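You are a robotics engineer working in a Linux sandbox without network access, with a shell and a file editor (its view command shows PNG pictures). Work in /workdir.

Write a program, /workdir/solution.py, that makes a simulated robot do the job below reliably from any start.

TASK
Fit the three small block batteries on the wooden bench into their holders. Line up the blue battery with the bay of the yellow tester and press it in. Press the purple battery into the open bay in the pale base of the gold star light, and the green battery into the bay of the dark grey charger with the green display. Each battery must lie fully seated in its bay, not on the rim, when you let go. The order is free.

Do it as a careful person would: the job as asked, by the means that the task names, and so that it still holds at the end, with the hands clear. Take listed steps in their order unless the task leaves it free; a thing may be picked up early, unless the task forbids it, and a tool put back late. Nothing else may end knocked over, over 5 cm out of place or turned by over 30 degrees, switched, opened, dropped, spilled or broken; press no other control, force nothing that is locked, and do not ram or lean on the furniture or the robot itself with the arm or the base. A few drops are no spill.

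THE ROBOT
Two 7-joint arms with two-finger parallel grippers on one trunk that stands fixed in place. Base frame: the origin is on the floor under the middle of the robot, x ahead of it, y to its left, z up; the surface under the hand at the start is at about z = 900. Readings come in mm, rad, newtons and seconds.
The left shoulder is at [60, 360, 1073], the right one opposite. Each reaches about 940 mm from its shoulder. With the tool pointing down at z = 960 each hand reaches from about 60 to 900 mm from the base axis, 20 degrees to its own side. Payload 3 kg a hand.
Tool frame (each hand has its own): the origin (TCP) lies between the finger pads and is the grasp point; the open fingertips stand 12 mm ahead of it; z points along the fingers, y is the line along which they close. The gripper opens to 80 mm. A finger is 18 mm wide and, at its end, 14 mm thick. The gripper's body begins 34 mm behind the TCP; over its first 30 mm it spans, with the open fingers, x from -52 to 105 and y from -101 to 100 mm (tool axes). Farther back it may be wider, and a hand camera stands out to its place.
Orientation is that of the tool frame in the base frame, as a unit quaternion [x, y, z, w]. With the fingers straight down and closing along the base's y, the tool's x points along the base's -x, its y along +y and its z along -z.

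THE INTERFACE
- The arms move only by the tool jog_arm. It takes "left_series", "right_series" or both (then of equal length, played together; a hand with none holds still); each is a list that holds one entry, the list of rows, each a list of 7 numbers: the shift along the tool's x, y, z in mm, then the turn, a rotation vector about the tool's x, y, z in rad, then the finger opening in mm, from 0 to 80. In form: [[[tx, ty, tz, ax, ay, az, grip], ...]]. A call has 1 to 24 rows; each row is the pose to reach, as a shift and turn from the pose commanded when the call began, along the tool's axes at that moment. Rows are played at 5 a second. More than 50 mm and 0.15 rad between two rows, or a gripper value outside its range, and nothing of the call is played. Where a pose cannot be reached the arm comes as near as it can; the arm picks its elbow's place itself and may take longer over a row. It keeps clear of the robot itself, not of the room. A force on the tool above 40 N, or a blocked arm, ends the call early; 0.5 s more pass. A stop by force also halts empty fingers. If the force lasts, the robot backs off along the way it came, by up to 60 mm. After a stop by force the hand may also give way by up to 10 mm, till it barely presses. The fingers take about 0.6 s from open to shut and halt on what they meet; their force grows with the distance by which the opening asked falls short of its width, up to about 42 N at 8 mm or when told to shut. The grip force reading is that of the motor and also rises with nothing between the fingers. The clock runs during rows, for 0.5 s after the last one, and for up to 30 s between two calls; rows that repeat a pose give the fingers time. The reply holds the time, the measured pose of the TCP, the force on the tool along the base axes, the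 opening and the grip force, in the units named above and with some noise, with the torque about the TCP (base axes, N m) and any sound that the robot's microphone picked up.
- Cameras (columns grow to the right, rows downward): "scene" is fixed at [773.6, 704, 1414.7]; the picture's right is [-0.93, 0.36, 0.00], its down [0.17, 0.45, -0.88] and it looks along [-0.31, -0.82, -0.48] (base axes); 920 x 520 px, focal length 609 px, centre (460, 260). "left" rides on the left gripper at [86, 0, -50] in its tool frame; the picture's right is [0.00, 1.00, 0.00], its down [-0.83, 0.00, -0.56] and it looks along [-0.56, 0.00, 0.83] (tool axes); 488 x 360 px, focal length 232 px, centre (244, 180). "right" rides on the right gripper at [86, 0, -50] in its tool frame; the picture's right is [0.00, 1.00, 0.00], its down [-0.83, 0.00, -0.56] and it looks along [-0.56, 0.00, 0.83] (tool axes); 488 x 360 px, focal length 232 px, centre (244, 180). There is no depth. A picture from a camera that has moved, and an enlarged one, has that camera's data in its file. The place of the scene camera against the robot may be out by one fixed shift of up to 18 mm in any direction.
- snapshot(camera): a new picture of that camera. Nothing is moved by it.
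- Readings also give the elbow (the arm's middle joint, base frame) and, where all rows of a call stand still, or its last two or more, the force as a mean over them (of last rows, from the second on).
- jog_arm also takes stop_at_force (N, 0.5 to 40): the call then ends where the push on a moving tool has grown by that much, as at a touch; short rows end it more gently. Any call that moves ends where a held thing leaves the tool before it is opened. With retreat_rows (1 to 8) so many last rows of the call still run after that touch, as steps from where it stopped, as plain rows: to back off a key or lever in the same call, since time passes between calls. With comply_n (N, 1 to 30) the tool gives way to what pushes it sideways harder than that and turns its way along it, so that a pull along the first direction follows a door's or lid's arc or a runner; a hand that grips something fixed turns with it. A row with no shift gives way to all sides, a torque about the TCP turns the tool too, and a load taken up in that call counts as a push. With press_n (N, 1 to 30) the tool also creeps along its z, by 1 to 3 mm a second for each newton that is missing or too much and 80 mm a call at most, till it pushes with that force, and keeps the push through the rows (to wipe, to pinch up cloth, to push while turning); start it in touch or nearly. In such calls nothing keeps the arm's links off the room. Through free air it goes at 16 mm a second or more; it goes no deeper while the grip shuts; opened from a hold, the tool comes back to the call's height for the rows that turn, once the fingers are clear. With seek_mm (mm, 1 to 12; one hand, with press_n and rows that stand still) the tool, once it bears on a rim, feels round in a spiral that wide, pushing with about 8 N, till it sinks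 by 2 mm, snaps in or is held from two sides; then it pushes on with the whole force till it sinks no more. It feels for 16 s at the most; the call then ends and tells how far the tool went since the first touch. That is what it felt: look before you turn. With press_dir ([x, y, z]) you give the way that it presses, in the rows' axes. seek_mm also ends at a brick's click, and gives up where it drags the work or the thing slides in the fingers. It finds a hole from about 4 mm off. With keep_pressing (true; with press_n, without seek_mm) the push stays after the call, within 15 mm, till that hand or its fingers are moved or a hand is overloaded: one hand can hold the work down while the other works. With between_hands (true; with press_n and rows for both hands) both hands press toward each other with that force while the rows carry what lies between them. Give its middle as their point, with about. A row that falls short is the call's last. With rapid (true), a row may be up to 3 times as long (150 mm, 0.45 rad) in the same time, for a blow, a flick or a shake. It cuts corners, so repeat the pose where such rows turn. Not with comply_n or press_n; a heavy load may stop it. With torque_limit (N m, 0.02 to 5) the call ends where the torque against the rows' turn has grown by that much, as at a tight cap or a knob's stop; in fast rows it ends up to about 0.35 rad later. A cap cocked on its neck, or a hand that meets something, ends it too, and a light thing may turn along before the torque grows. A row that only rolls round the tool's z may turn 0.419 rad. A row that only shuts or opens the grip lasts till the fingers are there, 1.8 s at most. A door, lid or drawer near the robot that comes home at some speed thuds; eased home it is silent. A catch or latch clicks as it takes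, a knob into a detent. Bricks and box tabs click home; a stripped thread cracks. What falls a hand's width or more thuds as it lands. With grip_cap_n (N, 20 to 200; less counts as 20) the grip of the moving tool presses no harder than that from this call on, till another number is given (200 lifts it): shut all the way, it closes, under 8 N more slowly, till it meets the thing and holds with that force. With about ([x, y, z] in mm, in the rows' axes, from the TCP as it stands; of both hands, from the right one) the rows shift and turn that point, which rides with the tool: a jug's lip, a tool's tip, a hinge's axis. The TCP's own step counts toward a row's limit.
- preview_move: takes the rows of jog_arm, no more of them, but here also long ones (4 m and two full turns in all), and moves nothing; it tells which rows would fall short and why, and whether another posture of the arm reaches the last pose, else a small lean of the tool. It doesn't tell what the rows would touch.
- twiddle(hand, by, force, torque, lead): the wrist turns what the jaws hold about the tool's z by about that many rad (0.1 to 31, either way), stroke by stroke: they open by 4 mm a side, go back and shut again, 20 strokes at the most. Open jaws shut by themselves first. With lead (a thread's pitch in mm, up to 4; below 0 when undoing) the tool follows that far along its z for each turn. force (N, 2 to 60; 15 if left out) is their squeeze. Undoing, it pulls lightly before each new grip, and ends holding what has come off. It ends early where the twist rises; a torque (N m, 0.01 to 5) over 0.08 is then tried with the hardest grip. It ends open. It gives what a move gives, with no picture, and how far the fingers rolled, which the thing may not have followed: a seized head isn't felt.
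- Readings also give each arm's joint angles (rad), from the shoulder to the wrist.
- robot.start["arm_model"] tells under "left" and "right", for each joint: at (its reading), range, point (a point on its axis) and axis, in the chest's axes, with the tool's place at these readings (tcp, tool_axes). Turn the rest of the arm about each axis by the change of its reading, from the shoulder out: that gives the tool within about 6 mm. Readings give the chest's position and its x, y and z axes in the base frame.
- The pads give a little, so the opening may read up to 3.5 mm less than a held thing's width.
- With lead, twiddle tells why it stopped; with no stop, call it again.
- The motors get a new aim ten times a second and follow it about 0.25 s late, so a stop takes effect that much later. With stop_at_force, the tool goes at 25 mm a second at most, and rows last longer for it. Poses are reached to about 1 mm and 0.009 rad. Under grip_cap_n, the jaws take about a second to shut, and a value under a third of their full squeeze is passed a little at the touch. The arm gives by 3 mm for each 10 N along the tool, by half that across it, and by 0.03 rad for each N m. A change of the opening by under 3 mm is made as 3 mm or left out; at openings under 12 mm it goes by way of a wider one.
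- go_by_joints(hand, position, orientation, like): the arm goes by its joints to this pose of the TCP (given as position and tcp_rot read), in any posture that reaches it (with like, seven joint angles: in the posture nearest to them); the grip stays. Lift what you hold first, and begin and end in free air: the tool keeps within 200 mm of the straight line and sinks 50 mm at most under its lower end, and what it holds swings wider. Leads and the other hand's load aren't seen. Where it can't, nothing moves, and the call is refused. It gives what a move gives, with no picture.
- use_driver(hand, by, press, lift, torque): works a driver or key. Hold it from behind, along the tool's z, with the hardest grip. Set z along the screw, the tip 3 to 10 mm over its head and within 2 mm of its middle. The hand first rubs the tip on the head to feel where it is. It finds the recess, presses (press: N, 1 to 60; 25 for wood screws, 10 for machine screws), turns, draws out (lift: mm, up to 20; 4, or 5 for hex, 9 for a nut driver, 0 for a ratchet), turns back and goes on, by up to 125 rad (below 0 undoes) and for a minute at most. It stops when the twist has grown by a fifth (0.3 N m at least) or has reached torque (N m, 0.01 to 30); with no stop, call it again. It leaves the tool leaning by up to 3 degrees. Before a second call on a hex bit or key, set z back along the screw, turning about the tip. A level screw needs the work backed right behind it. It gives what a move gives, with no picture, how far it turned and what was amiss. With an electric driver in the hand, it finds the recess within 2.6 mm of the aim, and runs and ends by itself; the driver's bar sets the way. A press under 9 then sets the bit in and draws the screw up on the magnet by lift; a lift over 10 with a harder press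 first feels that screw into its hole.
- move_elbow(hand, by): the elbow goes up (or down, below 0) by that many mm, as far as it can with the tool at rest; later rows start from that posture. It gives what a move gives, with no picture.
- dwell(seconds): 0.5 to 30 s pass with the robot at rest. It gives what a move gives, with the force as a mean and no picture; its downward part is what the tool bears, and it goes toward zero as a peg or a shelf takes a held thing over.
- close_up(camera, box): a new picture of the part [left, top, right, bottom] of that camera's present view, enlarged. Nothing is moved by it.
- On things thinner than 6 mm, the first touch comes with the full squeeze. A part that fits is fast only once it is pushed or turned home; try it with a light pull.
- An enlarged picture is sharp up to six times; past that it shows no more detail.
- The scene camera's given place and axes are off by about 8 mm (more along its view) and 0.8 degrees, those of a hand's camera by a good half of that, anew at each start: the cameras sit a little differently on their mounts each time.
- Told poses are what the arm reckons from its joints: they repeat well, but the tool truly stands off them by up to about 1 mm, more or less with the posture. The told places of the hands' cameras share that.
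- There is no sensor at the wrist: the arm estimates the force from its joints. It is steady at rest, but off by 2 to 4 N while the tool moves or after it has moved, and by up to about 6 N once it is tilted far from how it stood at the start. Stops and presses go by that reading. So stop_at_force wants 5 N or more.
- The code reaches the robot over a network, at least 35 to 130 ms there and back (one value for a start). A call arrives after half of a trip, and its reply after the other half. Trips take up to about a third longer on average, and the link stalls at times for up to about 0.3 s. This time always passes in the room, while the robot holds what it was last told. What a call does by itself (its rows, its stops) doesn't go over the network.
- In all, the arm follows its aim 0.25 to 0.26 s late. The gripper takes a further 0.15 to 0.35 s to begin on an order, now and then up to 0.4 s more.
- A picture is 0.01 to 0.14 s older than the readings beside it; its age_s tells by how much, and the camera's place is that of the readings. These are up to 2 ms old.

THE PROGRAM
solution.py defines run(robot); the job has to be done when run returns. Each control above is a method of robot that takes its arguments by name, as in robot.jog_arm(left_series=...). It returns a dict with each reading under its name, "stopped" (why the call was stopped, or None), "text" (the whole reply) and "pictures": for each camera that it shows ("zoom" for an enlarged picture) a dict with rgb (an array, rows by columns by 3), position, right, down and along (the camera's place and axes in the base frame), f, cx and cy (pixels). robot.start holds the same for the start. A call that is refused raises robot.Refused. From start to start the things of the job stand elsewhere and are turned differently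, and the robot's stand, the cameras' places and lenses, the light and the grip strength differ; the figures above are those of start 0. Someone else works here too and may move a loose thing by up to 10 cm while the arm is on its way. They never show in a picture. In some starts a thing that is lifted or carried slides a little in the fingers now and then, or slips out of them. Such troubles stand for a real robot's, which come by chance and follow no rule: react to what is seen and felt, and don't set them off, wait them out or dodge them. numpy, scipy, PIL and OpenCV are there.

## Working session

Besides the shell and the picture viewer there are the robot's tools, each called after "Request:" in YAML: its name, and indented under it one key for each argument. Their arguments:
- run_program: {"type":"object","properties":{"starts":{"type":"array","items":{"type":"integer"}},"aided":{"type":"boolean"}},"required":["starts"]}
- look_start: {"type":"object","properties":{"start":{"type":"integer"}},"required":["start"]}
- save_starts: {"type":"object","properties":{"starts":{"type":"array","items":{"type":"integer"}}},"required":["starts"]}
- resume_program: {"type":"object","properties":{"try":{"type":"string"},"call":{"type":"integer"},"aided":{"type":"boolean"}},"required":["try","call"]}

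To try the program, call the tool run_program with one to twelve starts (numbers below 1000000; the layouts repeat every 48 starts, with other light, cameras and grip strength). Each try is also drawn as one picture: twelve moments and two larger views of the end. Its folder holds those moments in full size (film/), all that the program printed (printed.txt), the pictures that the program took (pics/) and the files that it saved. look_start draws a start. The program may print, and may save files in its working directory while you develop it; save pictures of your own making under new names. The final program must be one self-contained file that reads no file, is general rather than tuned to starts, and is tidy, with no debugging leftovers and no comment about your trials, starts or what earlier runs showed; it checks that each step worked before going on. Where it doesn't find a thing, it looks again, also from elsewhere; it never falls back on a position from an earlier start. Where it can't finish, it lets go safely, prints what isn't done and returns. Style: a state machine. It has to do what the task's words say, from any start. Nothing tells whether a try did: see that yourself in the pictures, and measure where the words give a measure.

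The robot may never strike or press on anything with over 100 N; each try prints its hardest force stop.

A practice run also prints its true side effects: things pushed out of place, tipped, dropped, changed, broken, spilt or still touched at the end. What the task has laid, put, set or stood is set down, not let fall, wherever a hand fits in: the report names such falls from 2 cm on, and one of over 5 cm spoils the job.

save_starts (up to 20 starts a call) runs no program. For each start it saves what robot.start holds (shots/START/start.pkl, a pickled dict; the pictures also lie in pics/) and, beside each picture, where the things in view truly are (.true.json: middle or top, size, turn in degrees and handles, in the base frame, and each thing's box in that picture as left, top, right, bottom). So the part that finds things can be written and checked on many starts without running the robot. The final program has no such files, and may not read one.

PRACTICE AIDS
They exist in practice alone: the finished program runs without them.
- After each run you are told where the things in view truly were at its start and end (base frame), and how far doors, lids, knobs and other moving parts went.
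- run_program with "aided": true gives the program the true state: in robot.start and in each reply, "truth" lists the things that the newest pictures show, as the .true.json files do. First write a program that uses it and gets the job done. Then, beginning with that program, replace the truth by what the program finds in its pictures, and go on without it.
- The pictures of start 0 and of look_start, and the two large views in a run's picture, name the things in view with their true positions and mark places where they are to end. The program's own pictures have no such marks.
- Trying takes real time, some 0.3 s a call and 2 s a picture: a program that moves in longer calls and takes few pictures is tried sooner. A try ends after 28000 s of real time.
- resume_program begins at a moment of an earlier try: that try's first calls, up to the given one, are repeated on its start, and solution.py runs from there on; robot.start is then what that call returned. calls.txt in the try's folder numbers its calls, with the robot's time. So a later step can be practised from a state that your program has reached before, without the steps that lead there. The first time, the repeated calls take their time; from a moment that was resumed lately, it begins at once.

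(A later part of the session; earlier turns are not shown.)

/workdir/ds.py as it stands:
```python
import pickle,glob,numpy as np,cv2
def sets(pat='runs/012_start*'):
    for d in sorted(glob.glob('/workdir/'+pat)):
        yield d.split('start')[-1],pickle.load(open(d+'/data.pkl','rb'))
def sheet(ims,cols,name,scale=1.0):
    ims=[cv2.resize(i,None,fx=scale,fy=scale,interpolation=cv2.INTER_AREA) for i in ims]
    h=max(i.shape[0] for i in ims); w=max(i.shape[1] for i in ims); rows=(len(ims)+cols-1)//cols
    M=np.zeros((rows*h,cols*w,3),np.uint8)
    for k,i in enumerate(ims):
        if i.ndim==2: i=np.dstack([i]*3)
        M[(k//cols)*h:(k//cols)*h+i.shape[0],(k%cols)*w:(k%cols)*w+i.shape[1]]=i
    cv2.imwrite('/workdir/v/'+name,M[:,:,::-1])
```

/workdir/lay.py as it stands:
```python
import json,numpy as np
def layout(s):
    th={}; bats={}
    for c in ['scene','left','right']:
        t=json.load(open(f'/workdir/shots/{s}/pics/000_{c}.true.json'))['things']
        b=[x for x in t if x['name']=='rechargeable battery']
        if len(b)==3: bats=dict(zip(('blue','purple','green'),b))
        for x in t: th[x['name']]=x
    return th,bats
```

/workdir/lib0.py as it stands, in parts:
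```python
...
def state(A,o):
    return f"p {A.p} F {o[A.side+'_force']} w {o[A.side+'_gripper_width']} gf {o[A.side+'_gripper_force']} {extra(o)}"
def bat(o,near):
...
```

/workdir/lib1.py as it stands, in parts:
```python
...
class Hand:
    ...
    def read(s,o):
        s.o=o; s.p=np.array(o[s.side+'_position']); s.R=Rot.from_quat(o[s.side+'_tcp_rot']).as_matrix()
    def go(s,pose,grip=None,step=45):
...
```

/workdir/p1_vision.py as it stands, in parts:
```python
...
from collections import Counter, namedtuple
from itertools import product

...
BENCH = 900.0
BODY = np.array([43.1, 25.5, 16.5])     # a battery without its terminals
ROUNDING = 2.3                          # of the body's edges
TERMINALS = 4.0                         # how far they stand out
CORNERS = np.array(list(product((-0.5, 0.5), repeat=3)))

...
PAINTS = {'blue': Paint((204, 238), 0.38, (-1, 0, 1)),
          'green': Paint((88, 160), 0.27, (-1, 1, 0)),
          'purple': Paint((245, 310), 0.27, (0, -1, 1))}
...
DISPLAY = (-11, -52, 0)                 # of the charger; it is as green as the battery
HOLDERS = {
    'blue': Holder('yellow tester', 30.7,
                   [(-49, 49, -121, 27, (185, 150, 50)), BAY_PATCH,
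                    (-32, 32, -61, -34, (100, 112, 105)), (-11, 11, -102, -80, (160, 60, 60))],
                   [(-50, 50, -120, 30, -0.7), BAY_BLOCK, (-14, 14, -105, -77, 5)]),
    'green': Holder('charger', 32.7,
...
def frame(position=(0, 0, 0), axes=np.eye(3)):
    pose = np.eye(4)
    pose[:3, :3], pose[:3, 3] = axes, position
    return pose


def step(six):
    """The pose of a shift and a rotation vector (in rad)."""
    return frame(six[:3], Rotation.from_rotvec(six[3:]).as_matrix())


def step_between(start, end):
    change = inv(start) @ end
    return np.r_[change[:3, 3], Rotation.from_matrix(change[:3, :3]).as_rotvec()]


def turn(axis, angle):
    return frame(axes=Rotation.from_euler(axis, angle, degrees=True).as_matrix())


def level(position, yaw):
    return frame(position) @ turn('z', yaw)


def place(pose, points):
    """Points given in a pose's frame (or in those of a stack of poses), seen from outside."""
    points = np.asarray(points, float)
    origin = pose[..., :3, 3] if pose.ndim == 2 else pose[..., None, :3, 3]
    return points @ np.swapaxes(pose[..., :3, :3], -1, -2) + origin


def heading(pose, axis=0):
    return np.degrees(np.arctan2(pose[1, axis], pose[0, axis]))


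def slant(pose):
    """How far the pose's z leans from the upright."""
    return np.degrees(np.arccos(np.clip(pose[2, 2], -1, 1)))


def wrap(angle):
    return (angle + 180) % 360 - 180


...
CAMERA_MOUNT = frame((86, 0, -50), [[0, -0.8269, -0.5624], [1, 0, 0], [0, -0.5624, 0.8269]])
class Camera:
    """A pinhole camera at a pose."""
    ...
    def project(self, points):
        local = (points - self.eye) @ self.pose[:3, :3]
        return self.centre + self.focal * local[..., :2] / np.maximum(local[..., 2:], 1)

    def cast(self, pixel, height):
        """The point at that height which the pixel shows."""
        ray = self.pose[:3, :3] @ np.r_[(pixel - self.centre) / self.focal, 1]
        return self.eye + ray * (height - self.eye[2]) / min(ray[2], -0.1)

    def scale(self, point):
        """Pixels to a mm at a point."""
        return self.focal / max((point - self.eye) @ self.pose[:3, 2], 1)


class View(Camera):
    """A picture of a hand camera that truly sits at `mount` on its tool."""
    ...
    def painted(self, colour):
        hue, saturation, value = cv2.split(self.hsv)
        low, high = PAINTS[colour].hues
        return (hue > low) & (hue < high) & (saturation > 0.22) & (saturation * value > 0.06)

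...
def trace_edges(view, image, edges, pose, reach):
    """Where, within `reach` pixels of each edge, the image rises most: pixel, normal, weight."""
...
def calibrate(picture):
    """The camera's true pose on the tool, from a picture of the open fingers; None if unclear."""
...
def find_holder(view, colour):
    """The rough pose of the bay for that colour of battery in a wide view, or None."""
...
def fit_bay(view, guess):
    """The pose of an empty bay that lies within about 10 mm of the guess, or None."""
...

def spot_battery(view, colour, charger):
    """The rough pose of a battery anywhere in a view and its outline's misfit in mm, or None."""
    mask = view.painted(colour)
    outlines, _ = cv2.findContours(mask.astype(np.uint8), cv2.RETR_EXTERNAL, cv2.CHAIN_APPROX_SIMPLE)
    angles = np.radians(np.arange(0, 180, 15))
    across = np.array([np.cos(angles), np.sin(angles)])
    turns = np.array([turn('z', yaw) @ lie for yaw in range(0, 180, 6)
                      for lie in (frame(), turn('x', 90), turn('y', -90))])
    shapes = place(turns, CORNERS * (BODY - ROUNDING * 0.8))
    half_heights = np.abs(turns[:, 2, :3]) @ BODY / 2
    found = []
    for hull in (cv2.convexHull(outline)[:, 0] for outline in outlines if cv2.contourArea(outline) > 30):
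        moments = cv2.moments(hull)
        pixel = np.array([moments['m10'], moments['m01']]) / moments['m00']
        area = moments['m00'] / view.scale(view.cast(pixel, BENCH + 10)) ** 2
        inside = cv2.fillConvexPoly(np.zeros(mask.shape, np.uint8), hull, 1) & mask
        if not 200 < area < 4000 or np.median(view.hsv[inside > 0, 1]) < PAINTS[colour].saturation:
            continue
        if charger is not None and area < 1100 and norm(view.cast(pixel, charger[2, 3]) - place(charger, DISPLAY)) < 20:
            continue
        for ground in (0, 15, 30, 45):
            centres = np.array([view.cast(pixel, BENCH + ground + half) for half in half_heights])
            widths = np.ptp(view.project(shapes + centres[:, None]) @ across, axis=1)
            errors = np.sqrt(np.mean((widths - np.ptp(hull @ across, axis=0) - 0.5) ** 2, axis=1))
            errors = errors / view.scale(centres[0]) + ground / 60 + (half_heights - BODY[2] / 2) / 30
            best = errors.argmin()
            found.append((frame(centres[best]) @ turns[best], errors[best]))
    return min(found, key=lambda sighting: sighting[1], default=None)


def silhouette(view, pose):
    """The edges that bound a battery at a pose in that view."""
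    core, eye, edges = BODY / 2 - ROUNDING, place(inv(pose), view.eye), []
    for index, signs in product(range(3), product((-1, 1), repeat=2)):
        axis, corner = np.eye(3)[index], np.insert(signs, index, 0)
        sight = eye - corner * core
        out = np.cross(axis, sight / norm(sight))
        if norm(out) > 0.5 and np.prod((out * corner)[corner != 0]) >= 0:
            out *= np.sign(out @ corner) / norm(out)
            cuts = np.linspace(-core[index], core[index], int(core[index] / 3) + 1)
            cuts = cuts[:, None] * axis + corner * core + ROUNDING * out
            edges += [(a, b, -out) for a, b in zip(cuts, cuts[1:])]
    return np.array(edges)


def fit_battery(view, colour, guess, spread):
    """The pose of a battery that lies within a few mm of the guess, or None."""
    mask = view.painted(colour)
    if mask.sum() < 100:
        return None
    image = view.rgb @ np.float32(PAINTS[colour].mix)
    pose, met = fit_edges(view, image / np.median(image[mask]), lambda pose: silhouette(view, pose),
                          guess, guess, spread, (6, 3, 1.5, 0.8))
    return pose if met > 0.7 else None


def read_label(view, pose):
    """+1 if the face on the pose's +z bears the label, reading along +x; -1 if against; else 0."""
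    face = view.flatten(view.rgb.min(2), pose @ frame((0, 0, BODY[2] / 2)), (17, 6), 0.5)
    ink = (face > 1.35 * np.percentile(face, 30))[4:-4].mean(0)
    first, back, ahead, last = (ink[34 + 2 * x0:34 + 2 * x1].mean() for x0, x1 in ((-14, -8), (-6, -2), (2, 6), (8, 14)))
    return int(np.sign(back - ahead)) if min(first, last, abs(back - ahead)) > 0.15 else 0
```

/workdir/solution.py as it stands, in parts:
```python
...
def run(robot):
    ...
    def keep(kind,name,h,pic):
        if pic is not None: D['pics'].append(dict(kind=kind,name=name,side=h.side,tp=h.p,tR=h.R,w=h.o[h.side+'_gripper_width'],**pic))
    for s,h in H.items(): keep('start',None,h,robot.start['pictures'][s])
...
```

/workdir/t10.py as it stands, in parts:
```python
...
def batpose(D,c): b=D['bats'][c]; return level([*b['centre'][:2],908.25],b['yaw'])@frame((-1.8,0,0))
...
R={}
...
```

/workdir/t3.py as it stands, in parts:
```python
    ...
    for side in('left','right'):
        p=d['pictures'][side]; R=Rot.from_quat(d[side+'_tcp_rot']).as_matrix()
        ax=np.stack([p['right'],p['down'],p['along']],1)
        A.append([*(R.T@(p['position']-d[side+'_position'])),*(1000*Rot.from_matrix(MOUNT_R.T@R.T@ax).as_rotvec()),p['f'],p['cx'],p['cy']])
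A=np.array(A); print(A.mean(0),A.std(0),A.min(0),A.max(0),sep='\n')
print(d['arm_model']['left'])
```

View /workdir/v/a.png

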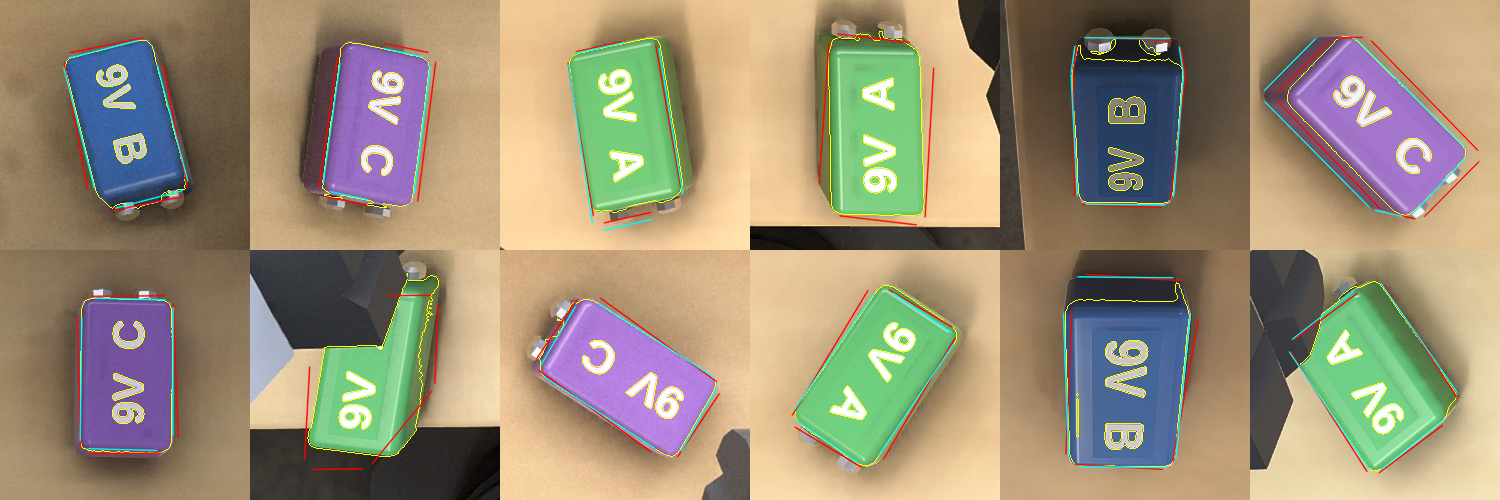

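```bash
cd /workdir && python - <<'E'
s=open('p1_vision.py').read()
a=s.index('def silhouette'); b=s.index('def fit_battery')
s=s[:a]+'''def top_edges(view, pose):
    """The outline of a battery's upper face; its sides mirror the wood and show no clear colour."""
    core, eye, edges = BODY / 2 - ROUNDING, place(inv(pose), view.eye), []
    upright = np.abs(pose[2, :3]).argmax()
    up = np.eye(3)[upright] * np.sign(pose[2, upright])
    for axis, sign in product(np.delete(np.eye(3), upright, 0), (-1, 1)):
        side = sign * np.cross(axis, up)
        middle, half = (side + up) * core, axis @ core
        angle = min(np.arctan2((eye - middle) @ up, (middle - eye) @ side), CAP[0])
        out = np.sin(angle) * side + np.cos(angle) * up
        cuts = np.linspace(-half, half, int(half / 3) + 1)[:, None] * axis + middle + ROUNDING * out
        edges += [(a, b, -side) for a, b in zip(cuts, cuts[1:])]
    return np.array(edges)


'''+s[b:]
s=s.replace("lambda pose: silhouette(view, pose)","lambda pose: top_edges(view, pose)").replace("CORNERS =","CAP=[1.15]\nCORNERS =")
s=s.replace("""    shapes = place(turns, CORNERS * (BODY - ROUNDING * 0.8))
""","""    shapes = place(turns, CORNERS * (BODY - ROUNDING * 0.8))
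    shapes[..., 2] = np.maximum(shapes[..., 2], 0)
""")
s=s.replace("np.ptp(hull @ across, axis=0) - 0.5)","np.ptp(hull @ across, axis=0) - 1.5)")
open('p1_vision.py','w').write(s)
E
cat > t15.py <<'E'
exec(open('t10.py').read().split('#MAIN')[0])
import p1_vision as V
obs=[]
for s,D in S:
    for p in D['pics']:
        if p['kind'] in('bat','farbat') and (s,p['name']) not in STALE: obs.append((View(p,M[s,p['side']]),p['name'],batpose(D,p['name']),p['kind']))
for cap in(0.8,1.0,1.2,1.57):
    V.CAP[0]=cap; R={'bat':[],'farbat':[]}; EE={}
    for v,c,g,k in obs:
        q=fit_battery(v,c,g@step(np.r_[2,-2,0,0,0,.05]),[20,20,20,.002,.002,.3])
        if q is None: continue
        R[k].append([*(q-g)[:3,3],wrap(heading(q)-heading(g))])
        q=fit_battery(v,c,g,[20,20,.05,.002,.002,.3])
        if q is None: continue
        E=top_edges(v,q); im=v.rgb@np.float32(PAINTS[c].mix); sc=v.scale(q[:3,3]); f,n,w=trace_edges(v,im/50,E,q,1.5*sc)
        mid=E[:,:2].mean(1); d=np.sum((v.project(place(q,mid))-f)*n,1)/sc; eye=place(inv(q),v.eye)
        for ax in(0,1):
            m=np.abs(E[:,2,ax])>.5; EE.setdefault((k,ax,'obl' if abs(eye[ax])/eye[2]>.25 else 'nad'),[]).append(2*np.mean(d[m]))
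    print(cap,{k:(len(r),np.mean(r,0),np.std(r,0)) for k,r in R.items()}); print('   size excess',{k:(len(e),round(float(np.median(e)),2),round(float(np.std(e)),2)) for k,e in sorted(EE.items())})
E
python t15.py
```

```text
0.8 {'bat': (25, array([ 0.16, -1.17,  3.87, -0.01]), array([2.36, 2.31, 0.82, 0.32])), 'farbat': (27, array([-0.86,  1.31, 11.63,  0.06]), array([5.49, 7.23, 7.18, 0.34]))}
   size excess {('bat', 0, 'obl'): (6, -0.12, 0.5), ('bat', 1, 'nad'): (6, 0.74, 0.1), ('farbat', 0, 'nad'): (1, 0.83, 0.0), ('farbat', 1, 'obl'): (1, 0.62, 0.0)}
1.0 {'bat': (25, array([-0.05, -0.44,  1.96, -0.  ]), array([1.4 , 2.21, 0.97, 0.33])), 'farbat': (27, array([-0.28,  0.44,  7.76,  0.16]), array([3.33, 3.77, 2.47, 0.54]))}
   size excess {('bat', 0, 'obl'): (22, 0.14, 0.66), ('bat', 1, 'nad'): (22, 0.42, 0.12), ('farbat', 0, 'nad'): (10, 0.74, 0.32), ('farbat', 0, 'obl'): (9, 0.76, 0.69), ('farbat', 1, 'nad'): (8, 0.55, 0.07), ('farbat', 1, 'obl'): (11, 0.44, 0.23)}
1.2 {'bat': (25, array([ 0.04, -0.01,  0.66, -0.  ]), array([1.72, 1.75, 1.02, 0.33])), 'farbat': (27, array([ 0.22, -0.23,  5.47,  0.07]), array([2.43, 3.3 , 6.27, 0.33]))}
   size excess {('bat', 0, 'obl'): (25, 0.41, 0.72), ('bat', 1, 'nad'): (25, 0.13, 0.16), ('farbat', 0, 'nad'): (13, 0.49, 0.33), ('farbat', 0, 'obl'): (14, 0.71, 0.26), ('farbat', 1, 'nad'): (9, 0.2, 0.1), ('farbat', 1, 'obl'): (18, 0.39, 0.21)}
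1.57 {'bat': (25, array([-0.39,  0.27, -0.04,  0.  ]), array([2.21, 1.37, 0.84, 0.33])), 'farbat': (26, array([ 0.39, -0.09,  1.65,  0.06]), array([1.64, 2.33, 6.2 , 0.33]))}
   size excess {('bat', 0, 'obl'): (25, -0.02, 0.67), ('bat', 1, 'nad'): (25, 0.01, 0.16), ('farbat', 0, 'nad'): (13, 0.24, 0.32), ('farbat', 0, 'obl'): (13, 0.27, 0.22), ('farbat', 1, 'nad'): (9, -0.06, 0.09), ('farbat', 1, 'obl'): (17, -0.04, 0.17)}
```

```bash
cd /workdir && python - <<'E'
s=open('p1_vision.py').read()
a=s.index('def top_edges'); b=s.index('def fit_battery')
s=s[:a]+'''def top_edges(view, pose):
    """The edges of a battery's upper face that hide the side below them.

    The sides mirror the wood and have no clear colour, so an edge above a side in view is left out.
    """
    core, eye, edges = BODY / 2 - ROUNDING, place(inv(pose), view.eye), []
    upright = np.abs(pose[2, :3]).argmax()
    up = np.eye(3)[upright] * np.sign(pose[2, upright])
    for axis, sign in product(np.delete(np.eye(3), upright, 0), (-1, 1)):
        side = sign * np.cross(axis, up)
        middle, half = (side + up) * core, axis @ core
        angle = np.arctan2((eye - middle) @ up, (middle - eye) @ side)
        if angle < np.radians(93):
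            cuts = np.linspace(-half, half, int(half / 2.2) + 1)[:, None] * axis
            cuts += middle + ROUNDING * (np.sin(angle) * side + np.cos(angle) * up)
            edges += [(a, b, -side) for a, b in zip(cuts, cuts[1:])]
    return np.array(edges)


'''+s[b:]
s=s.replace("CAP=[1.15]\n","")
open('p1_vision.py','w').write(s)
E
sed -i 's/for cap in(0.8,1.0,1.2,1.57):/for cap in(0,):/; s/V.CAP\[0\]=cap; //; s/\[20,20,20,.002,.002,.3\]/[20,20,4,.002,.002,.3]/' t15.py; python t15.py; python t13.py | grep -v -e 'far off' -e missed -e bay | awk '!/^odd/ || $5==0 || 1' | cut -c1-110 | tail -42
```

```text
0 {'bat': (25, array([ 0.15, -0.01,  0.02,  0.01]), array([0.96, 0.6 , 0.66, 0.34])), 'farbat': (26, array([0.24, 0.46, 0.39, 0.08]), array([1.33, 1.23, 0.91, 0.35]))}
   size excess {('bat', 0, 'obl'): (25, 0.0, 0.02), ('bat', 1, 'nad'): (25, 0.0, 0.15), ('farbat', 0, 'nad'): (13, 0.03, 0.2), ('farbat', 0, 'obl'): (13, 0.0, 0.02), ('farbat', 1, 'nad'): (8, -0.0, 0.03), ('farbat', 1, 'obl'): (18, 0.01, 0.11)}
odd 59 farbat purple 1 [ 1.1  -3.18 -0.4  -0.   -0.   -0.  ] 1.7
odd 59 bat green -1 [-1.29  0.9  -1.49 -0.    0.    0.01] 1.47
odd 59 bat purple 1 [ 1.1   0.6  -0.98  0.   -0.   -0.  ] 1.76
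odd 62 farbat blue 1 [0.65 0.21 2.46 0.   0.   0.  ] 1.55
odd 62 farbat purple 1 [10.15  2.44 14.54 -0.    0.    0.01] 1.54
odd 62 bat blue 1 [-0.97  0.67 -1.04  0.   -0.    0.  ] 1.57
odd 62 bat green -1 [-0.34  0.53 -0.15  0.   -0.    0.01] 1.64
odd 62 bat purple 1 [ 0.12 -0.57  0.66  0.    0.    0.01] 1.79
nofit 64 farbat blue 5.28
odd 64 farbat purple -1 [-4.3  -7.97 14.62  0.   -0.    0.01] 1.79
odd 64 farbat green 1 [-0.6   0.25 -0.29 -0.    0.    0.01] 1.59
odd 64 bat blue 1 [ 0.33  0.86  0.3  -0.   -0.   -0.  ] 1.72
odd 64 bat green 1 [-1.37  0.95 -0.75  0.    0.    0.  ] 2.02
odd 69 farbat blue -1 [-1.46 -1.   -0.12 -0.   -0.   -0.01] 1.61
nofit 69 farbat purple 7.4
unseen 69 farbat green
odd 69 bat blue -1 [-1.16  0.25 -0.3   0.   -0.   -0.01] 1.67
odd 69 bat green -1 [-0.3   1.35  0.5  -0.   -0.    0.  ] 2.32
odd 69 bat purple 1 [-1.49 -0.84  1.45 -0.    0.    0.  ] 2.22
odd 71 farbat blue 1 [11.17 -5.86 14.59  0.    0.    0.01] 1.53
odd 71 farbat purple -1 [-0.17  0.75 -0.54  0.   -0.    0.  ] 1.59
odd 71 bat purple -1 [-0.49  0.73  1.16 -0.   -0.    0.  ] 1.94
odd 73 farbat green 0 [-1.17  1.06 -0.46  0.   -0.    3.14] 4.15
odd 73 bat green -1 [-1.61  0.04 -0.34  0.   -0.   -0.01] 2.59
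odd 81 farbat blue -1 [  6.32 -11.2   14.58   0.     0.     0.01] 2.32
odd 81 farbat purple 1 [ 1.16 -0.85 -0.09  0.   -0.    0.01] 1.24
odd 81 farbat green 1 [-22.79   9.89  29.33  -0.01  -0.     0.  ] 2.24
odd 81 bat blue -1 [ 1.56 -0.16 -0.02 -0.   -0.    0.01] 2.04
odd 81 bat purple 1 [-0.93 -0.15  0.05  0.    0.    0.  ] 1.59
odd 87 farbat blue 1 [-5.15  8.3  14.66 -0.   -0.   -0.01] 1.58
odd 87 farbat purple 1 [ -4.49 -11.41  14.58  -0.     0.     0.01] 2.46
odd 87 farbat green 1 [-1.19 -0.29  1.7  -0.    0.   -0.  ] 2.45
odd 87 bat green 1 [ 0.17 -0.5  -0.35 -0.   -0.   -0.01] 2.15
odd 87 bat purple 1 [-0.44 -0.68  0.41 -0.    0.    0.  ] 2.36
odd 93 farbat blue 1 [ 9.22  7.23 14.69 -0.    0.    0.  ] 1.48
unseen 93 farbat purple
odd 93 farbat green 1 [ 2.77  0.51 -0.09 -0.    0.   -0.01] 1.35
odd 93 bat green 1 [ 2.03 -0.08 -0.39 -0.   -0.   -0.01] 2.32
odd 93 bat purple -1 [-1.27 -0.65 -0.52  0.   -0.    0.  ] 2.14
('start',) 53 [6.51 2.44] [6.22 2.04]
('survey',) 45 [5.77 2.78] [6.21 3.22]
('farbat',) 3 [-0.25 -0.23  0.55 -0.03 -0.07  0.15  1.06  0.03] [1.52 1.03 0.88 0.03 0.07 0.22 0.11 0.  ]
```

```bash
cd /workdir && python - <<'E'
s=open('p1_vision.py').read()
a=s.index('def spot_battery'); b=s.index('def top_edges')
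s=s[:a]+'''def ground_behind(view, pixel, bays):
    """The height of the holder, or else the bench, on which a battery seen at that pixel lies."""
    for colour, bay in bays.items():
        x, y, _ = place(inv(bay), view.cast(pixel, bay[2, 3] + BODY[2] / 2))
        x0, x1, y0, y1, _ = HOLDERS[colour].blocks[0]
        if x0 < x < x1 and y0 < y < y1:
            return bay[2, 3]
    return BENCH


def spot_battery(view, colour, bays):
    """The rough pose of a battery anywhere in a view, and its outline's misfit (infinite if unseen)."""
    mask = view.painted(colour).astype(np.uint8)
    outlines, _ = cv2.findContours(mask, cv2.RETR_EXTERNAL, cv2.CHAIN_APPROX_SIMPLE)
    angles = np.radians(np.arange(0, 180, 15))
    across = np.array([np.cos(angles), np.sin(angles)])
    turns = np.array([turn('z', yaw) @ lie for yaw in range(0, 180, 6)
                      for lie in (frame(), turn('x', 90), turn('y', -90))])
    shapes = place(turns, CORNERS * (BODY - ROUNDING * 0.8))
    shapes[..., 2] = np.maximum(shapes[..., 2], 0)
    half_heights = np.abs(turns[:, 2, :3]) @ BODY / 2
    sightings = [(None, np.inf)]
    for hull in (cv2.convexHull(outline)[:, 0] for outline in outlines if cv2.contourArea(outline) > 30):
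        moments = cv2.moments(hull)
        pixel = np.array([moments['m10'], moments['m01']]) / moments['m00']
        ground = ground_behind(view, pixel, bays)
        point = view.cast(pixel, ground)
        area = moments['m00'] / view.scale(point) ** 2
        inside = (cv2.fillConvexPoly(np.zeros_like(mask), hull, 1) & mask) > 0
        display = 'green' in bays and area < 900 and norm(point - place(bays['green'], DISPLAY)) < 20
        if display or not 200 < area < 4000 or np.median(view.hsv[inside, 1]) < PAINTS[colour].saturation:
            continue
        centres = np.array([view.cast(pixel, ground + 1.4 * half) - (0, 0, 0.4 * half) for half in half_heights])
        widths = np.ptp(view.project(shapes + centres[:, None]) @ across, axis=1)
        misfits = np.sqrt(np.mean((widths - np.ptp(hull @ across, axis=0) - 1.5) ** 2, axis=1))
        misfits = misfits / view.scale(point) + (half_heights - BODY[2] / 2) / 8
        best = misfits.argmin()
        sightings.append((frame(centres[best]) @ turns[best], misfits[best]))
    return min(sightings, key=lambda sighting: sighting[1])


'''+s[b:]
s=s.replace("    return pose if met > 0.7 else None\n","    return pose if met > 0.75 else None\n")
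s+='''

def orient(view, pose, belief):
    """Of the four ways to lie with the same outline: the one its label shows, or the likeliest."""
    ways = [pose] + [pose @ turn(axis, 180) for axis in 'xyz']
    for way in ways:
        if way[2, 2] > 0.7 and read_label(view, way) > 0:
            return way
    blank = [way for way in ways if way[2, 2] <= 0.7]
    return min(blank, key=lambda way: norm(step_between(belief, way)[3:]))
'''
open('p1_vision.py','w').write(s)
E
cat > p2_motion.py <<'E'


# ---------------------------------------------------------------- the arms
#
# A stance is (x, y, z, yaw, tilt) of the TCP.  The yaw is the heading of the tool's x, the camera's
# side, and the tilt leans the fingers that way, about the line along which they close.

WORK_TILT = 42          # reaches the far bays, clears the lid and has the camera look down
CAMERA_AHEAD = 30       # of the TCP at that tilt
TRAVEL_HEIGHT = BENCH + 150
GIVE = np.array([0.15, 0.15, 0.3])      # of the arm along the tool's axes, in mm for each newton


class Hindered(Exception):
    """A move was refused, stopped or fell short, or there is no way for it."""


def tool_pose(stances):
    stances = np.asarray(stances, float)
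    yaw, tilt = np.radians(stances[..., 3]), np.radians(stances[..., 4])
    x = np.stack([np.cos(tilt) * np.cos(yaw), np.cos(tilt) * np.sin(yaw), np.sin(tilt)], -1)
    z = np.stack([np.sin(tilt) * np.cos(yaw), np.sin(tilt) * np.sin(yaw), -np.cos(tilt)], -1)
    poses = np.zeros((*stances.shape[:-1], 4, 4))
    poses[..., :3, :] = np.stack([x, np.cross(z, x), z, stances[..., :3]], -1)
    poses[..., 3, 3] = 1
    return poses


def raised(stance, by):
    return np.asarray(stance, float) + (0, 0, by, 0, 0)


def tip_drop(tilt):
    """How far the fingers' lowest corner lies below the TCP."""
    return 12.1 * np.cos(np.radians(tilt)) + 9 * np.abs(np.sin(np.radians(tilt)))


def in_steps(way, shift, angle):
    """The stances along straight lines through those of the way, in steps of that size at most."""
    stances = []
    for start, end in zip(way, way[1:]):
        change = np.subtract(end, start)
        count = int(np.ceil(max(norm(change[:3]) / shift, norm(change[3:]) / angle, 1)))
        stances += list(np.linspace(start, end, count + 1)[1:])
    return np.array(stances)


class Hand:
    """One arm, with its gripper and its camera."""

    def __init__(self, robot, side):
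        self.robot, self.side = robot, side
        self.outward = 1 if side == 'left' else -1
        self.shoulder = np.add(robot.start['chest position'], robot.start['arm_model'][side]['point'][0])
        self.rest = np.array([500, 420 * self.outward, BENCH + 250, 0, WORK_TILT], float)
        self.lens = robot.start['pictures'][side]
        self.mount, self.calibrated = CAMERA_MOUNT, False
        self.opening = 80
        self.read(robot.start)
        self.adopt(self.measured)

    def read(self, reply):
        axes = Rotation.from_quat(reply[self.side + '_tcp_rot']).as_matrix()
        self.measured = frame(reply[self.side + '_position'], axes)
        self.width = reply[self.side + '_gripper_width']
        self.squeeze = reply[self.side + '_gripper_force']

    def adopt(self, tool):
        """Reckon the next move from this pose of the tool."""
        tilt = np.degrees(np.arctan2(tool[2, 0], -tool[2, 2]))
        self.tool, self.stance = tool, self.wound([*tool[:3, 3], heading(tool, 1) + 90, tilt])

    def holds(self):
        return self.opening == 0 and self.width > 10 and self.squeeze > 5

    def bearing(self, points):
        offset = np.asarray(points)[..., :2] - self.shoulder[:2]
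        return np.degrees(np.arctan2(offset[..., 1], offset[..., 0]))

    def wound(self, stances):
        """The stances with their yaw on the turn that the last joint's range covers."""
        stances = np.array(stances, float)
        middle = self.bearing(stances) + 135 * self.outward
        stances[..., 3] = middle + wrap(stances[..., 3] - middle)
        return stances

    def leeway(self, stances):
        """What is left of the arm's stretch (mm) or of the last joint's range (degrees), the lesser."""
        stances = np.asarray(stances)
        fingers = tool_pose(stances)[..., :3, 2]
        arm = stances[..., :3] - 207 * fingers - self.shoulder
        stretch = np.hypot(np.sum(arm * fingers, -1), norm(np.cross(arm, fingers), axis=-1) - 88)
        twist = stances[..., 3] - self.bearing(stances) - 135 * self.outward
        return np.minimum(712 - stretch, 158 - np.abs(twist))

    def call(self, control, steps, **options):
        rows = [[*map(float, six), self.opening] for six in steps]
        try:
            return control(**{self.side + '_series': [rows]}, **options)
        except self.robot.Refused as refusal:
            raise Hindered(refusal) from refusal

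    def reaches(self, way):
        """Whether the robot's own preview finds the whole way in reach."""
        steps = [np.zeros(6)]
        for tool in tool_pose(in_steps([self.stance, *way], 1000, 80)):
            six = step_between(self.tool, tool)
            other = np.r_[six[:3], six[3:] * (1 - 2 * np.pi / max(norm(six[3:]), 1e-6))]
            steps.append(min(six, other, key=lambda option: norm(option - steps[-1])))
        try:
            return 'fall short' not in self.call(self.robot.preview_move, steps[1:25])['text']
        except Hindered:
            return False

    def play(self, stances, **options):
        """One call of the jog; gives why it was stopped, if it was."""
        tools = tool_pose(stances)
        reply = self.call(self.robot.jog_arm, [step_between(self.tool, tool) for tool in tools], **options)
        self.read(reply)
        miss = step_between(tools[-1], self.measured)
        trouble = reply['stopped'] or ('fell short' if norm(miss[:3]) > 6 or norm(miss[3:]) > 0.06 else None)
        if trouble:
            self.adopt(self.measured)
        else:
            self.tool, self.stance = tools[-1], stances[-1]
        return trouble

    def move(self, *way):
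        """Go through the stances, more gently with a load, and come to rest at the last."""
        pace = (25, 6) if self.opening == 0 else (42, 8)
        stances = in_steps([self.stance, *np.repeat(way, 2, axis=0)], *pace)
        for part in np.array_split(stances, (len(stances) + 19) // 20):
            trouble = self.play(part)
            if trouble:
                raise Hindered(trouble)

    def feel(self, stance, pace):
        """Go slowly toward a stance, by `pace` mm a row; gives whether nothing stopped the hand."""
        stances = in_steps([self.stance, stance, stance], pace, 3)
        return not any(self.play(part, stop_at_force=9)
                       for part in np.array_split(stances, (len(stances) + 23) // 24))

    def grip(self, opening):
        self.opening = float(opening)
        self.read(self.call(self.robot.jog_arm, np.zeros((3, 6))))

    def press_down(self, force):
        """Press straight down with that force, then ease the arm off it."""
        down = -self.tool[2, :3]
        self.read(self.call(self.robot.jog_arm, np.zeros((14, 6)), press_n=force, press_dir=down.tolist()))
        self.read(self.call(self.robot.jog_arm, [np.r_[-down * GIVE * force * 0.7, 0, 0, 0]] * 2))
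        self.adopt(self.measured)

    def look(self):
        """A wide view.  The first clear sight of the open fingers calibrates the camera."""
        picture = self.robot.snapshot(camera=self.side)['pictures'][self.side]
        mount = calibrate(picture) if not self.calibrated and self.opening == 80 else None
        if mount is not None:
            self.mount, self.calibrated = mount, True
        return View(picture, self.mount)

    def look_at(self, point, half):
        """An enlarged view that shows `half` mm round a point."""
        camera = Camera(self.tool @ self.mount, self.lens)
        limit = np.array([self.lens['cx'], self.lens['cy']])
        size = limit * np.clip(half * camera.scale(point) / limit[1], 1 / 6, 1)
        middle = np.clip(camera.project(point), size, 2 * limit - size)
        box = [int(edge) for edge in (*(middle - size), *(middle + size))]
        view = View(self.robot.close_up(camera=self.side, box=box)['pictures']['zoom'], self.mount)
        self.adopt(view.tool)
        return view


# ---------------------------------------------------------------- room for the hand

def hand_points(opening, load=None):
    """Points on the underside of the hand, and on a battery at the pose `load` in it."""
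    inner = opening / 2
    layers = [(-31, 31, 0, 101, -34), (-31, 31, 101, 101, -70),                 # body
              (-52, -52, 0, 45, -50), (-52, -52, 0, 45, -90),                   # box on its back
              (31, 104, 0, 22, -56), (118, 118, 0, 22, -77),                    # camera
              (-9, 9, inner, inner + 14, 12), (-9, 9, inner, inner + 14, -5),   # fingers
              (-10, 10, inner + 8, inner + 21, -14), (-11, 11, inner + 12, inner + 27, -23)]
    points = [(x, side * y, z) for x0, x1, y0, y1, z in layers for side in (-1, 1)
              for x in np.linspace(x0, x1, int(np.ceil((x1 - x0) / 16)) + 1)
              for y in np.linspace(y0, y1, int(np.ceil((y1 - y0) / 13)) + 1)]
    return np.array(points if load is None else [*points, *place(load, CORNERS * (BODY + (2 * TERMINALS, 0, 0)))])


def clearance(stances, points, obstacles):
    """For each stance, the least gap between the points and the boxes (pose, low corner, high corner)."""
    tools, gaps = tool_pose(stances), np.full(np.shape(stances)[:-1], 50.0)
    for pose, low, high in obstacles:
        local = place(inv(pose) @ tools, points)
        gaps = np.minimum(gaps, np.maximum(low - local, local - high).max(-1).min(-1))
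    return gaps


def find_way(hand, start, goal, points, obstacles, lowest):
    """The lowest clear way up, across at `lowest` or higher, and down to the goal; or None."""
    goal = hand.wound(goal)
    offset = (start[:2] + goal[:2]) / 2 - hand.shoulder[:2]
    nearer = hand.shoulder[:2] + offset * min(1, 520 / norm(offset))
    for height in max(start[2], goal[2], lowest) + np.arange(0, 151, 15):
        first, last = raised(start, height - start[2]), raised(goal, height - goal[2])
        turning = [[np.r_[spot, end[2:]] for end in (first, last)] for spot in (goal[:2], nearer)]
        for middle in (turning[0], [], turning[1]) if abs(goal[3] - start[3]) > 50 else ([], turning[1]):
            stances = in_steps([first, *middle, last], 25, 12)
            if hand.leeway(stances).min() > 0 and clearance(stances, points, obstacles).min() > 6:
                return [first, *middle, last, goal]
    return None
E
cat > p3_job.py <<'E'


# ---------------------------------------------------------------- grips

HIGH_GRIP = 11.7        # fingertips over the battery's underside: above the contacts, below its rounding
HIGH_GRIP_RANGE = 9.8, 14.2
SEAT = np.array([-2.0, 0, BODY[2] / 2])     # the middle of a seated battery's body in its bay
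OVER_BAY = 16           # a carried battery's underside over the bay's floor
HOVER = 30              # the hand looks from this far above a grip
PRESS = 12              # newtons

# How to take a battery: the hand, the body's axis along which the fingers close (index and sign),
# the hand's tilt, the fingertips' height over the underside, and the gap at each open finger.
Grip = namedtuple('Grip', 'hand axis sign tilt height gap')


def underside(battery):
    return battery[2, 3] - BODY[np.abs(battery[2, :3]).argmax()] / 2


def grip_width(grip):
    """What the fingers close on; low down at the ends they meet the terminals."""
    return BODY[grip.axis] + TERMINALS * (grip.axis == 0 and grip.height < 10)


def grip_opening(grip):
    return grip_width(grip) + 2 * grip.gap


def grip_stance(grip, battery):
    x, y, _ = place(battery, ((grip_width(grip) - BODY[grip.axis]) / 2, 0, 0))
    z = underside(battery) + grip.height + tip_drop(grip.tilt)
    return grip.hand.wound([x, y, z, heading(battery, grip.axis) + 90 * grip.sign, grip.tilt])


def stance_for(hand, load, tilt, middle, yaw):
    """The stance that has the middle of a held battery at that point and its terminals at that yaw."""
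    stance = np.array([0, 0, 0, yaw - heading(tool_pose([0, 0, 0, 0, tilt]) @ load), tilt], float)
    stance[:3] = middle - (tool_pose(stance) @ load)[:3, 3]
    return hand.wound(stance)


def is_seated(battery, bay):
    off = place(inv(bay), battery[:3, 3]) - SEAT
    return (norm(off[:2]) < 12 and abs(off[2]) < 2.7 and slant(battery) < 6
            and abs(wrap(heading(battery) - heading(bay))) < 20)


# ---------------------------------------------------------------- the job

VIEWPOINTS = [(690, 200), (690, -260), (690, -20), (570, 330), (570, 70), (570, -130), (570, -390),
              (720, 400), (720, 90), (720, -440), (470, 200), (470, -200)]
MOST_LOOKS = 20         # at one battery, before it is given up


class Job:
    """The state machine.  Each state is a method that returns the next state."""

    def __init__(self, robot):
        self.hands = [Hand(robot, 'left'), Hand(robot, 'right')]
        self.bays, self.batteries = {}, {}      # poses, by the battery's colour
        self.seated, self.given_up = set(), {}
        self.looks = Counter()
        self.rechecked = False
        self.hand = self.hands[0]               # the hand at work
        self.colour = None                      # the battery at work
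        self.grip = None
        self.for_bay = False                    # whether that grip is the one for the bay
        self.load = None                        # the battery's pose in the hand
        self.misses = 0                         # of this load at the bay
        self.hindrances = 0                     # since the last look at a battery

    def run(self):
        state = self.survey
        while state:
            try:
                state = state()
            except Hindered:
                self.hindrances += 1
                state = self.recover if self.hindrances < 6 else self.abort
        for colour, holder in HOLDERS.items():
            if colour not in self.seated:
                reason = self.given_up.get(colour, 'the arm could not move on')
                print(f'Not done: the {colour} battery is not seated in the {holder.name}; {reason}.')

    # ---- states

    def survey(self):
        """Look over the bench from place after place till cameras, bays and batteries are known."""
        for x, y in VIEWPOINTS:
            if all(hand.calibrated for hand in self.hands) and not self.missing():
                break
            with suppress(NoWay):
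                self.travel(self.hand_for((x, y)), [x, y, BENCH + 230, 0, WORK_TILT], 80)
                self.observe()
        for colour in self.missing():
            self.given_up[colour] = 'it or its holder was not found'
        return self.choose

    def choose(self):
        """Take up the next battery.  When all are in, look once more at the earlier ones."""
        waiting = [colour for colour in HOLDERS if colour not in self.seated and colour not in self.given_up]
        if waiting:
            self.colour = waiting[0]
            return self.locate
        if self.rechecked:
            return self.finish
        self.rechecked, self.seated = True, self.seated & {self.colour}
        return self.choose

    def locate(self):
        """See from straight above how the battery lies."""
        colour, self.hindrances = self.colour, 0
        self.looks[colour] += 1
        if self.looks[colour] > MOST_LOOKS:
            self.given_up[colour] = 'every try to grip and fit it failed'
            return self.choose
        belief = self.batteries[colour]
        self.go_above(belief[:3, 3])
        if colour not in self.observe():
            del self.batteries[colour]
            return self.survey
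        if norm((self.batteries[colour] - belief)[:2, 3]) > 25:
            return self.locate
        view = self.hand.look_at(self.batteries[colour][:3, 3], 55)
        rough, _ = spot_battery(view, colour, self.bays)
        battery = None if rough is None else fit_battery(view, colour, rough, [20, 20, 10, 0.05, 0.05, 0.3])
        if battery is None:
            return self.locate
        self.batteries[colour] = battery = orient(view, battery, belief)
        near_seat = norm(place(inv(self.bays[colour]), battery[:3, 3]) - SEAT) < 14
        return self.check if near_seat else self.plan

    def plan(self):
        """Choose the grip for the bay if the battery lies right for it, or one to lay it out."""
        battery = self.batteries[self.colour]
        for_bay = [(grip, None) for grip in self.bay_grips(battery)]
        for grip, spot in islice(chain(for_bay, self.lay_out_plans(battery)), 12):
            self.take(grip.hand)
            if self.can_do(grip, spot):
                self.grip, self.for_bay = grip, spot is None
                return self.approach
        return self.locate

    def approach(self):
        """Bring the open fingers round the battery, looking again on the way down."""
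        hand, grip = self.hand, self.grip
        stance = grip_stance(grip, self.batteries[self.colour])
        self.travel(hand, raised(stance, HOVER), grip_opening(grip))
        for _ in range(3 if self.for_bay else 1):
            belief = self.batteries[self.colour]
            battery = fit_battery(hand.look_at(belief[:3, 3], 42), self.colour, belief, [5, 5, 2, 0.02, 0.02, 0.1])
            if battery is None or norm((battery - belief)[:3, 3]) > 7:
                return self.withdraw
            self.batteries[self.colour] = battery
            stance = grip_stance(grip, battery)
            off = stance - hand.stance
            if abs(off[2]) < 0.5 and norm(off[:2]) < 1.2:
                break
            if off[2] < -10:
                hand.move(raised(stance, 16))
            if not hand.feel(stance, 3):
                return self.withdraw
        return self.pick_up

    def pick_up(self):
        """Shut the fingers and make sure that they have the battery."""
        hand = self.hand
        hand.grip(0)
        if not hand.holds() or not -3.5 < hand.width - BODY[self.grip.axis] < TERMINALS + 2:
            hand.grip(grip_opening(self.grip))
            return self.withdraw
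        self.load, self.misses = inv(hand.tool) @ self.batteries[self.colour], 0
        self.load[1, 3] = (hand.width - BODY[0]) / -2 * self.load[1, 0] * (hand.width > BODY[0])
        return self.carry if self.for_bay else self.lay_out

    def lay_out(self):
        """Carry the battery to a free spot before its holder, turned for the grip for the bay."""
        hand = self.hand
        for _, spot in self.spots(hand, self.load, hand.stance[4])[:8]:
            way = self.way(hand, hand.stance, raised(spot, 12), hand.width, self.load)
            if way and hand.reaches(way):
                self.bring(way)
                return self.set_down
        raise NoWay

    def set_down(self):
        """Lower the battery till it touches, and let go."""
        hand = self.hand
        height = place(hand.tool @ self.load, CORNERS * (BODY - ROUNDING * 0.3))[:, 2].min() - BENCH
        hand.feel(raised(hand.stance, -height - 0.7), 1.6)
        self.batteries[self.colour] = hand.tool @ self.load
        hand.grip(min(hand.width + 12, 80))
        return self.withdraw

    def carry(self):
        """Bring the battery up to its holder, and see that the holder is still there."""
        hand, colour = self.hand, self.colour
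        self.bring(self.way(hand, hand.stance, self.before_bay(125), hand.width, self.load))
        bay = fit_bay(hand.look_at(self.bays[colour][:3, 3], 45), self.bays[colour])
        if bay is None:
            self.observe()
            return self.miss(self.carry)
        self.bays[colour] = bay
        return self.line_up

    def line_up(self):
        """Just short of the bay, see it and the held battery in one picture and line them up."""
        hand, colour = self.hand, self.colour
        for _ in range(3):
            self.bring([self.before_bay(34)])
            view = hand.look_at(place(self.bays[colour], (0, -15, 15)), 46)
            bay, battery = fit_bay(view, self.bays[colour]), self.see_load(view)
            if battery is None or slant(battery) > 14:
                return self.lay_out
            height = hand.stance[2] - tip_drop(hand.stance[4]) - underside(battery)
            if not HIGH_GRIP_RANGE[0] < height < HIGH_GRIP_RANGE[1]:
                return self.lay_out
            if bay is None:
                return self.miss(self.carry)
            self.bays[colour] = bay
            if abs(place(inv(bay), battery[:3, 3])[0] - SEAT[0]) < 1.5:
                break
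        return self.insert

    def insert(self):
        """Lower the battery into the bay and press it home; let go only if it is seen to be seated."""
        hand, bay = self.hand, self.bays[self.colour]
        above = self.before_bay(0, along=(0, -0.8, 0.8)[self.misses % 3])
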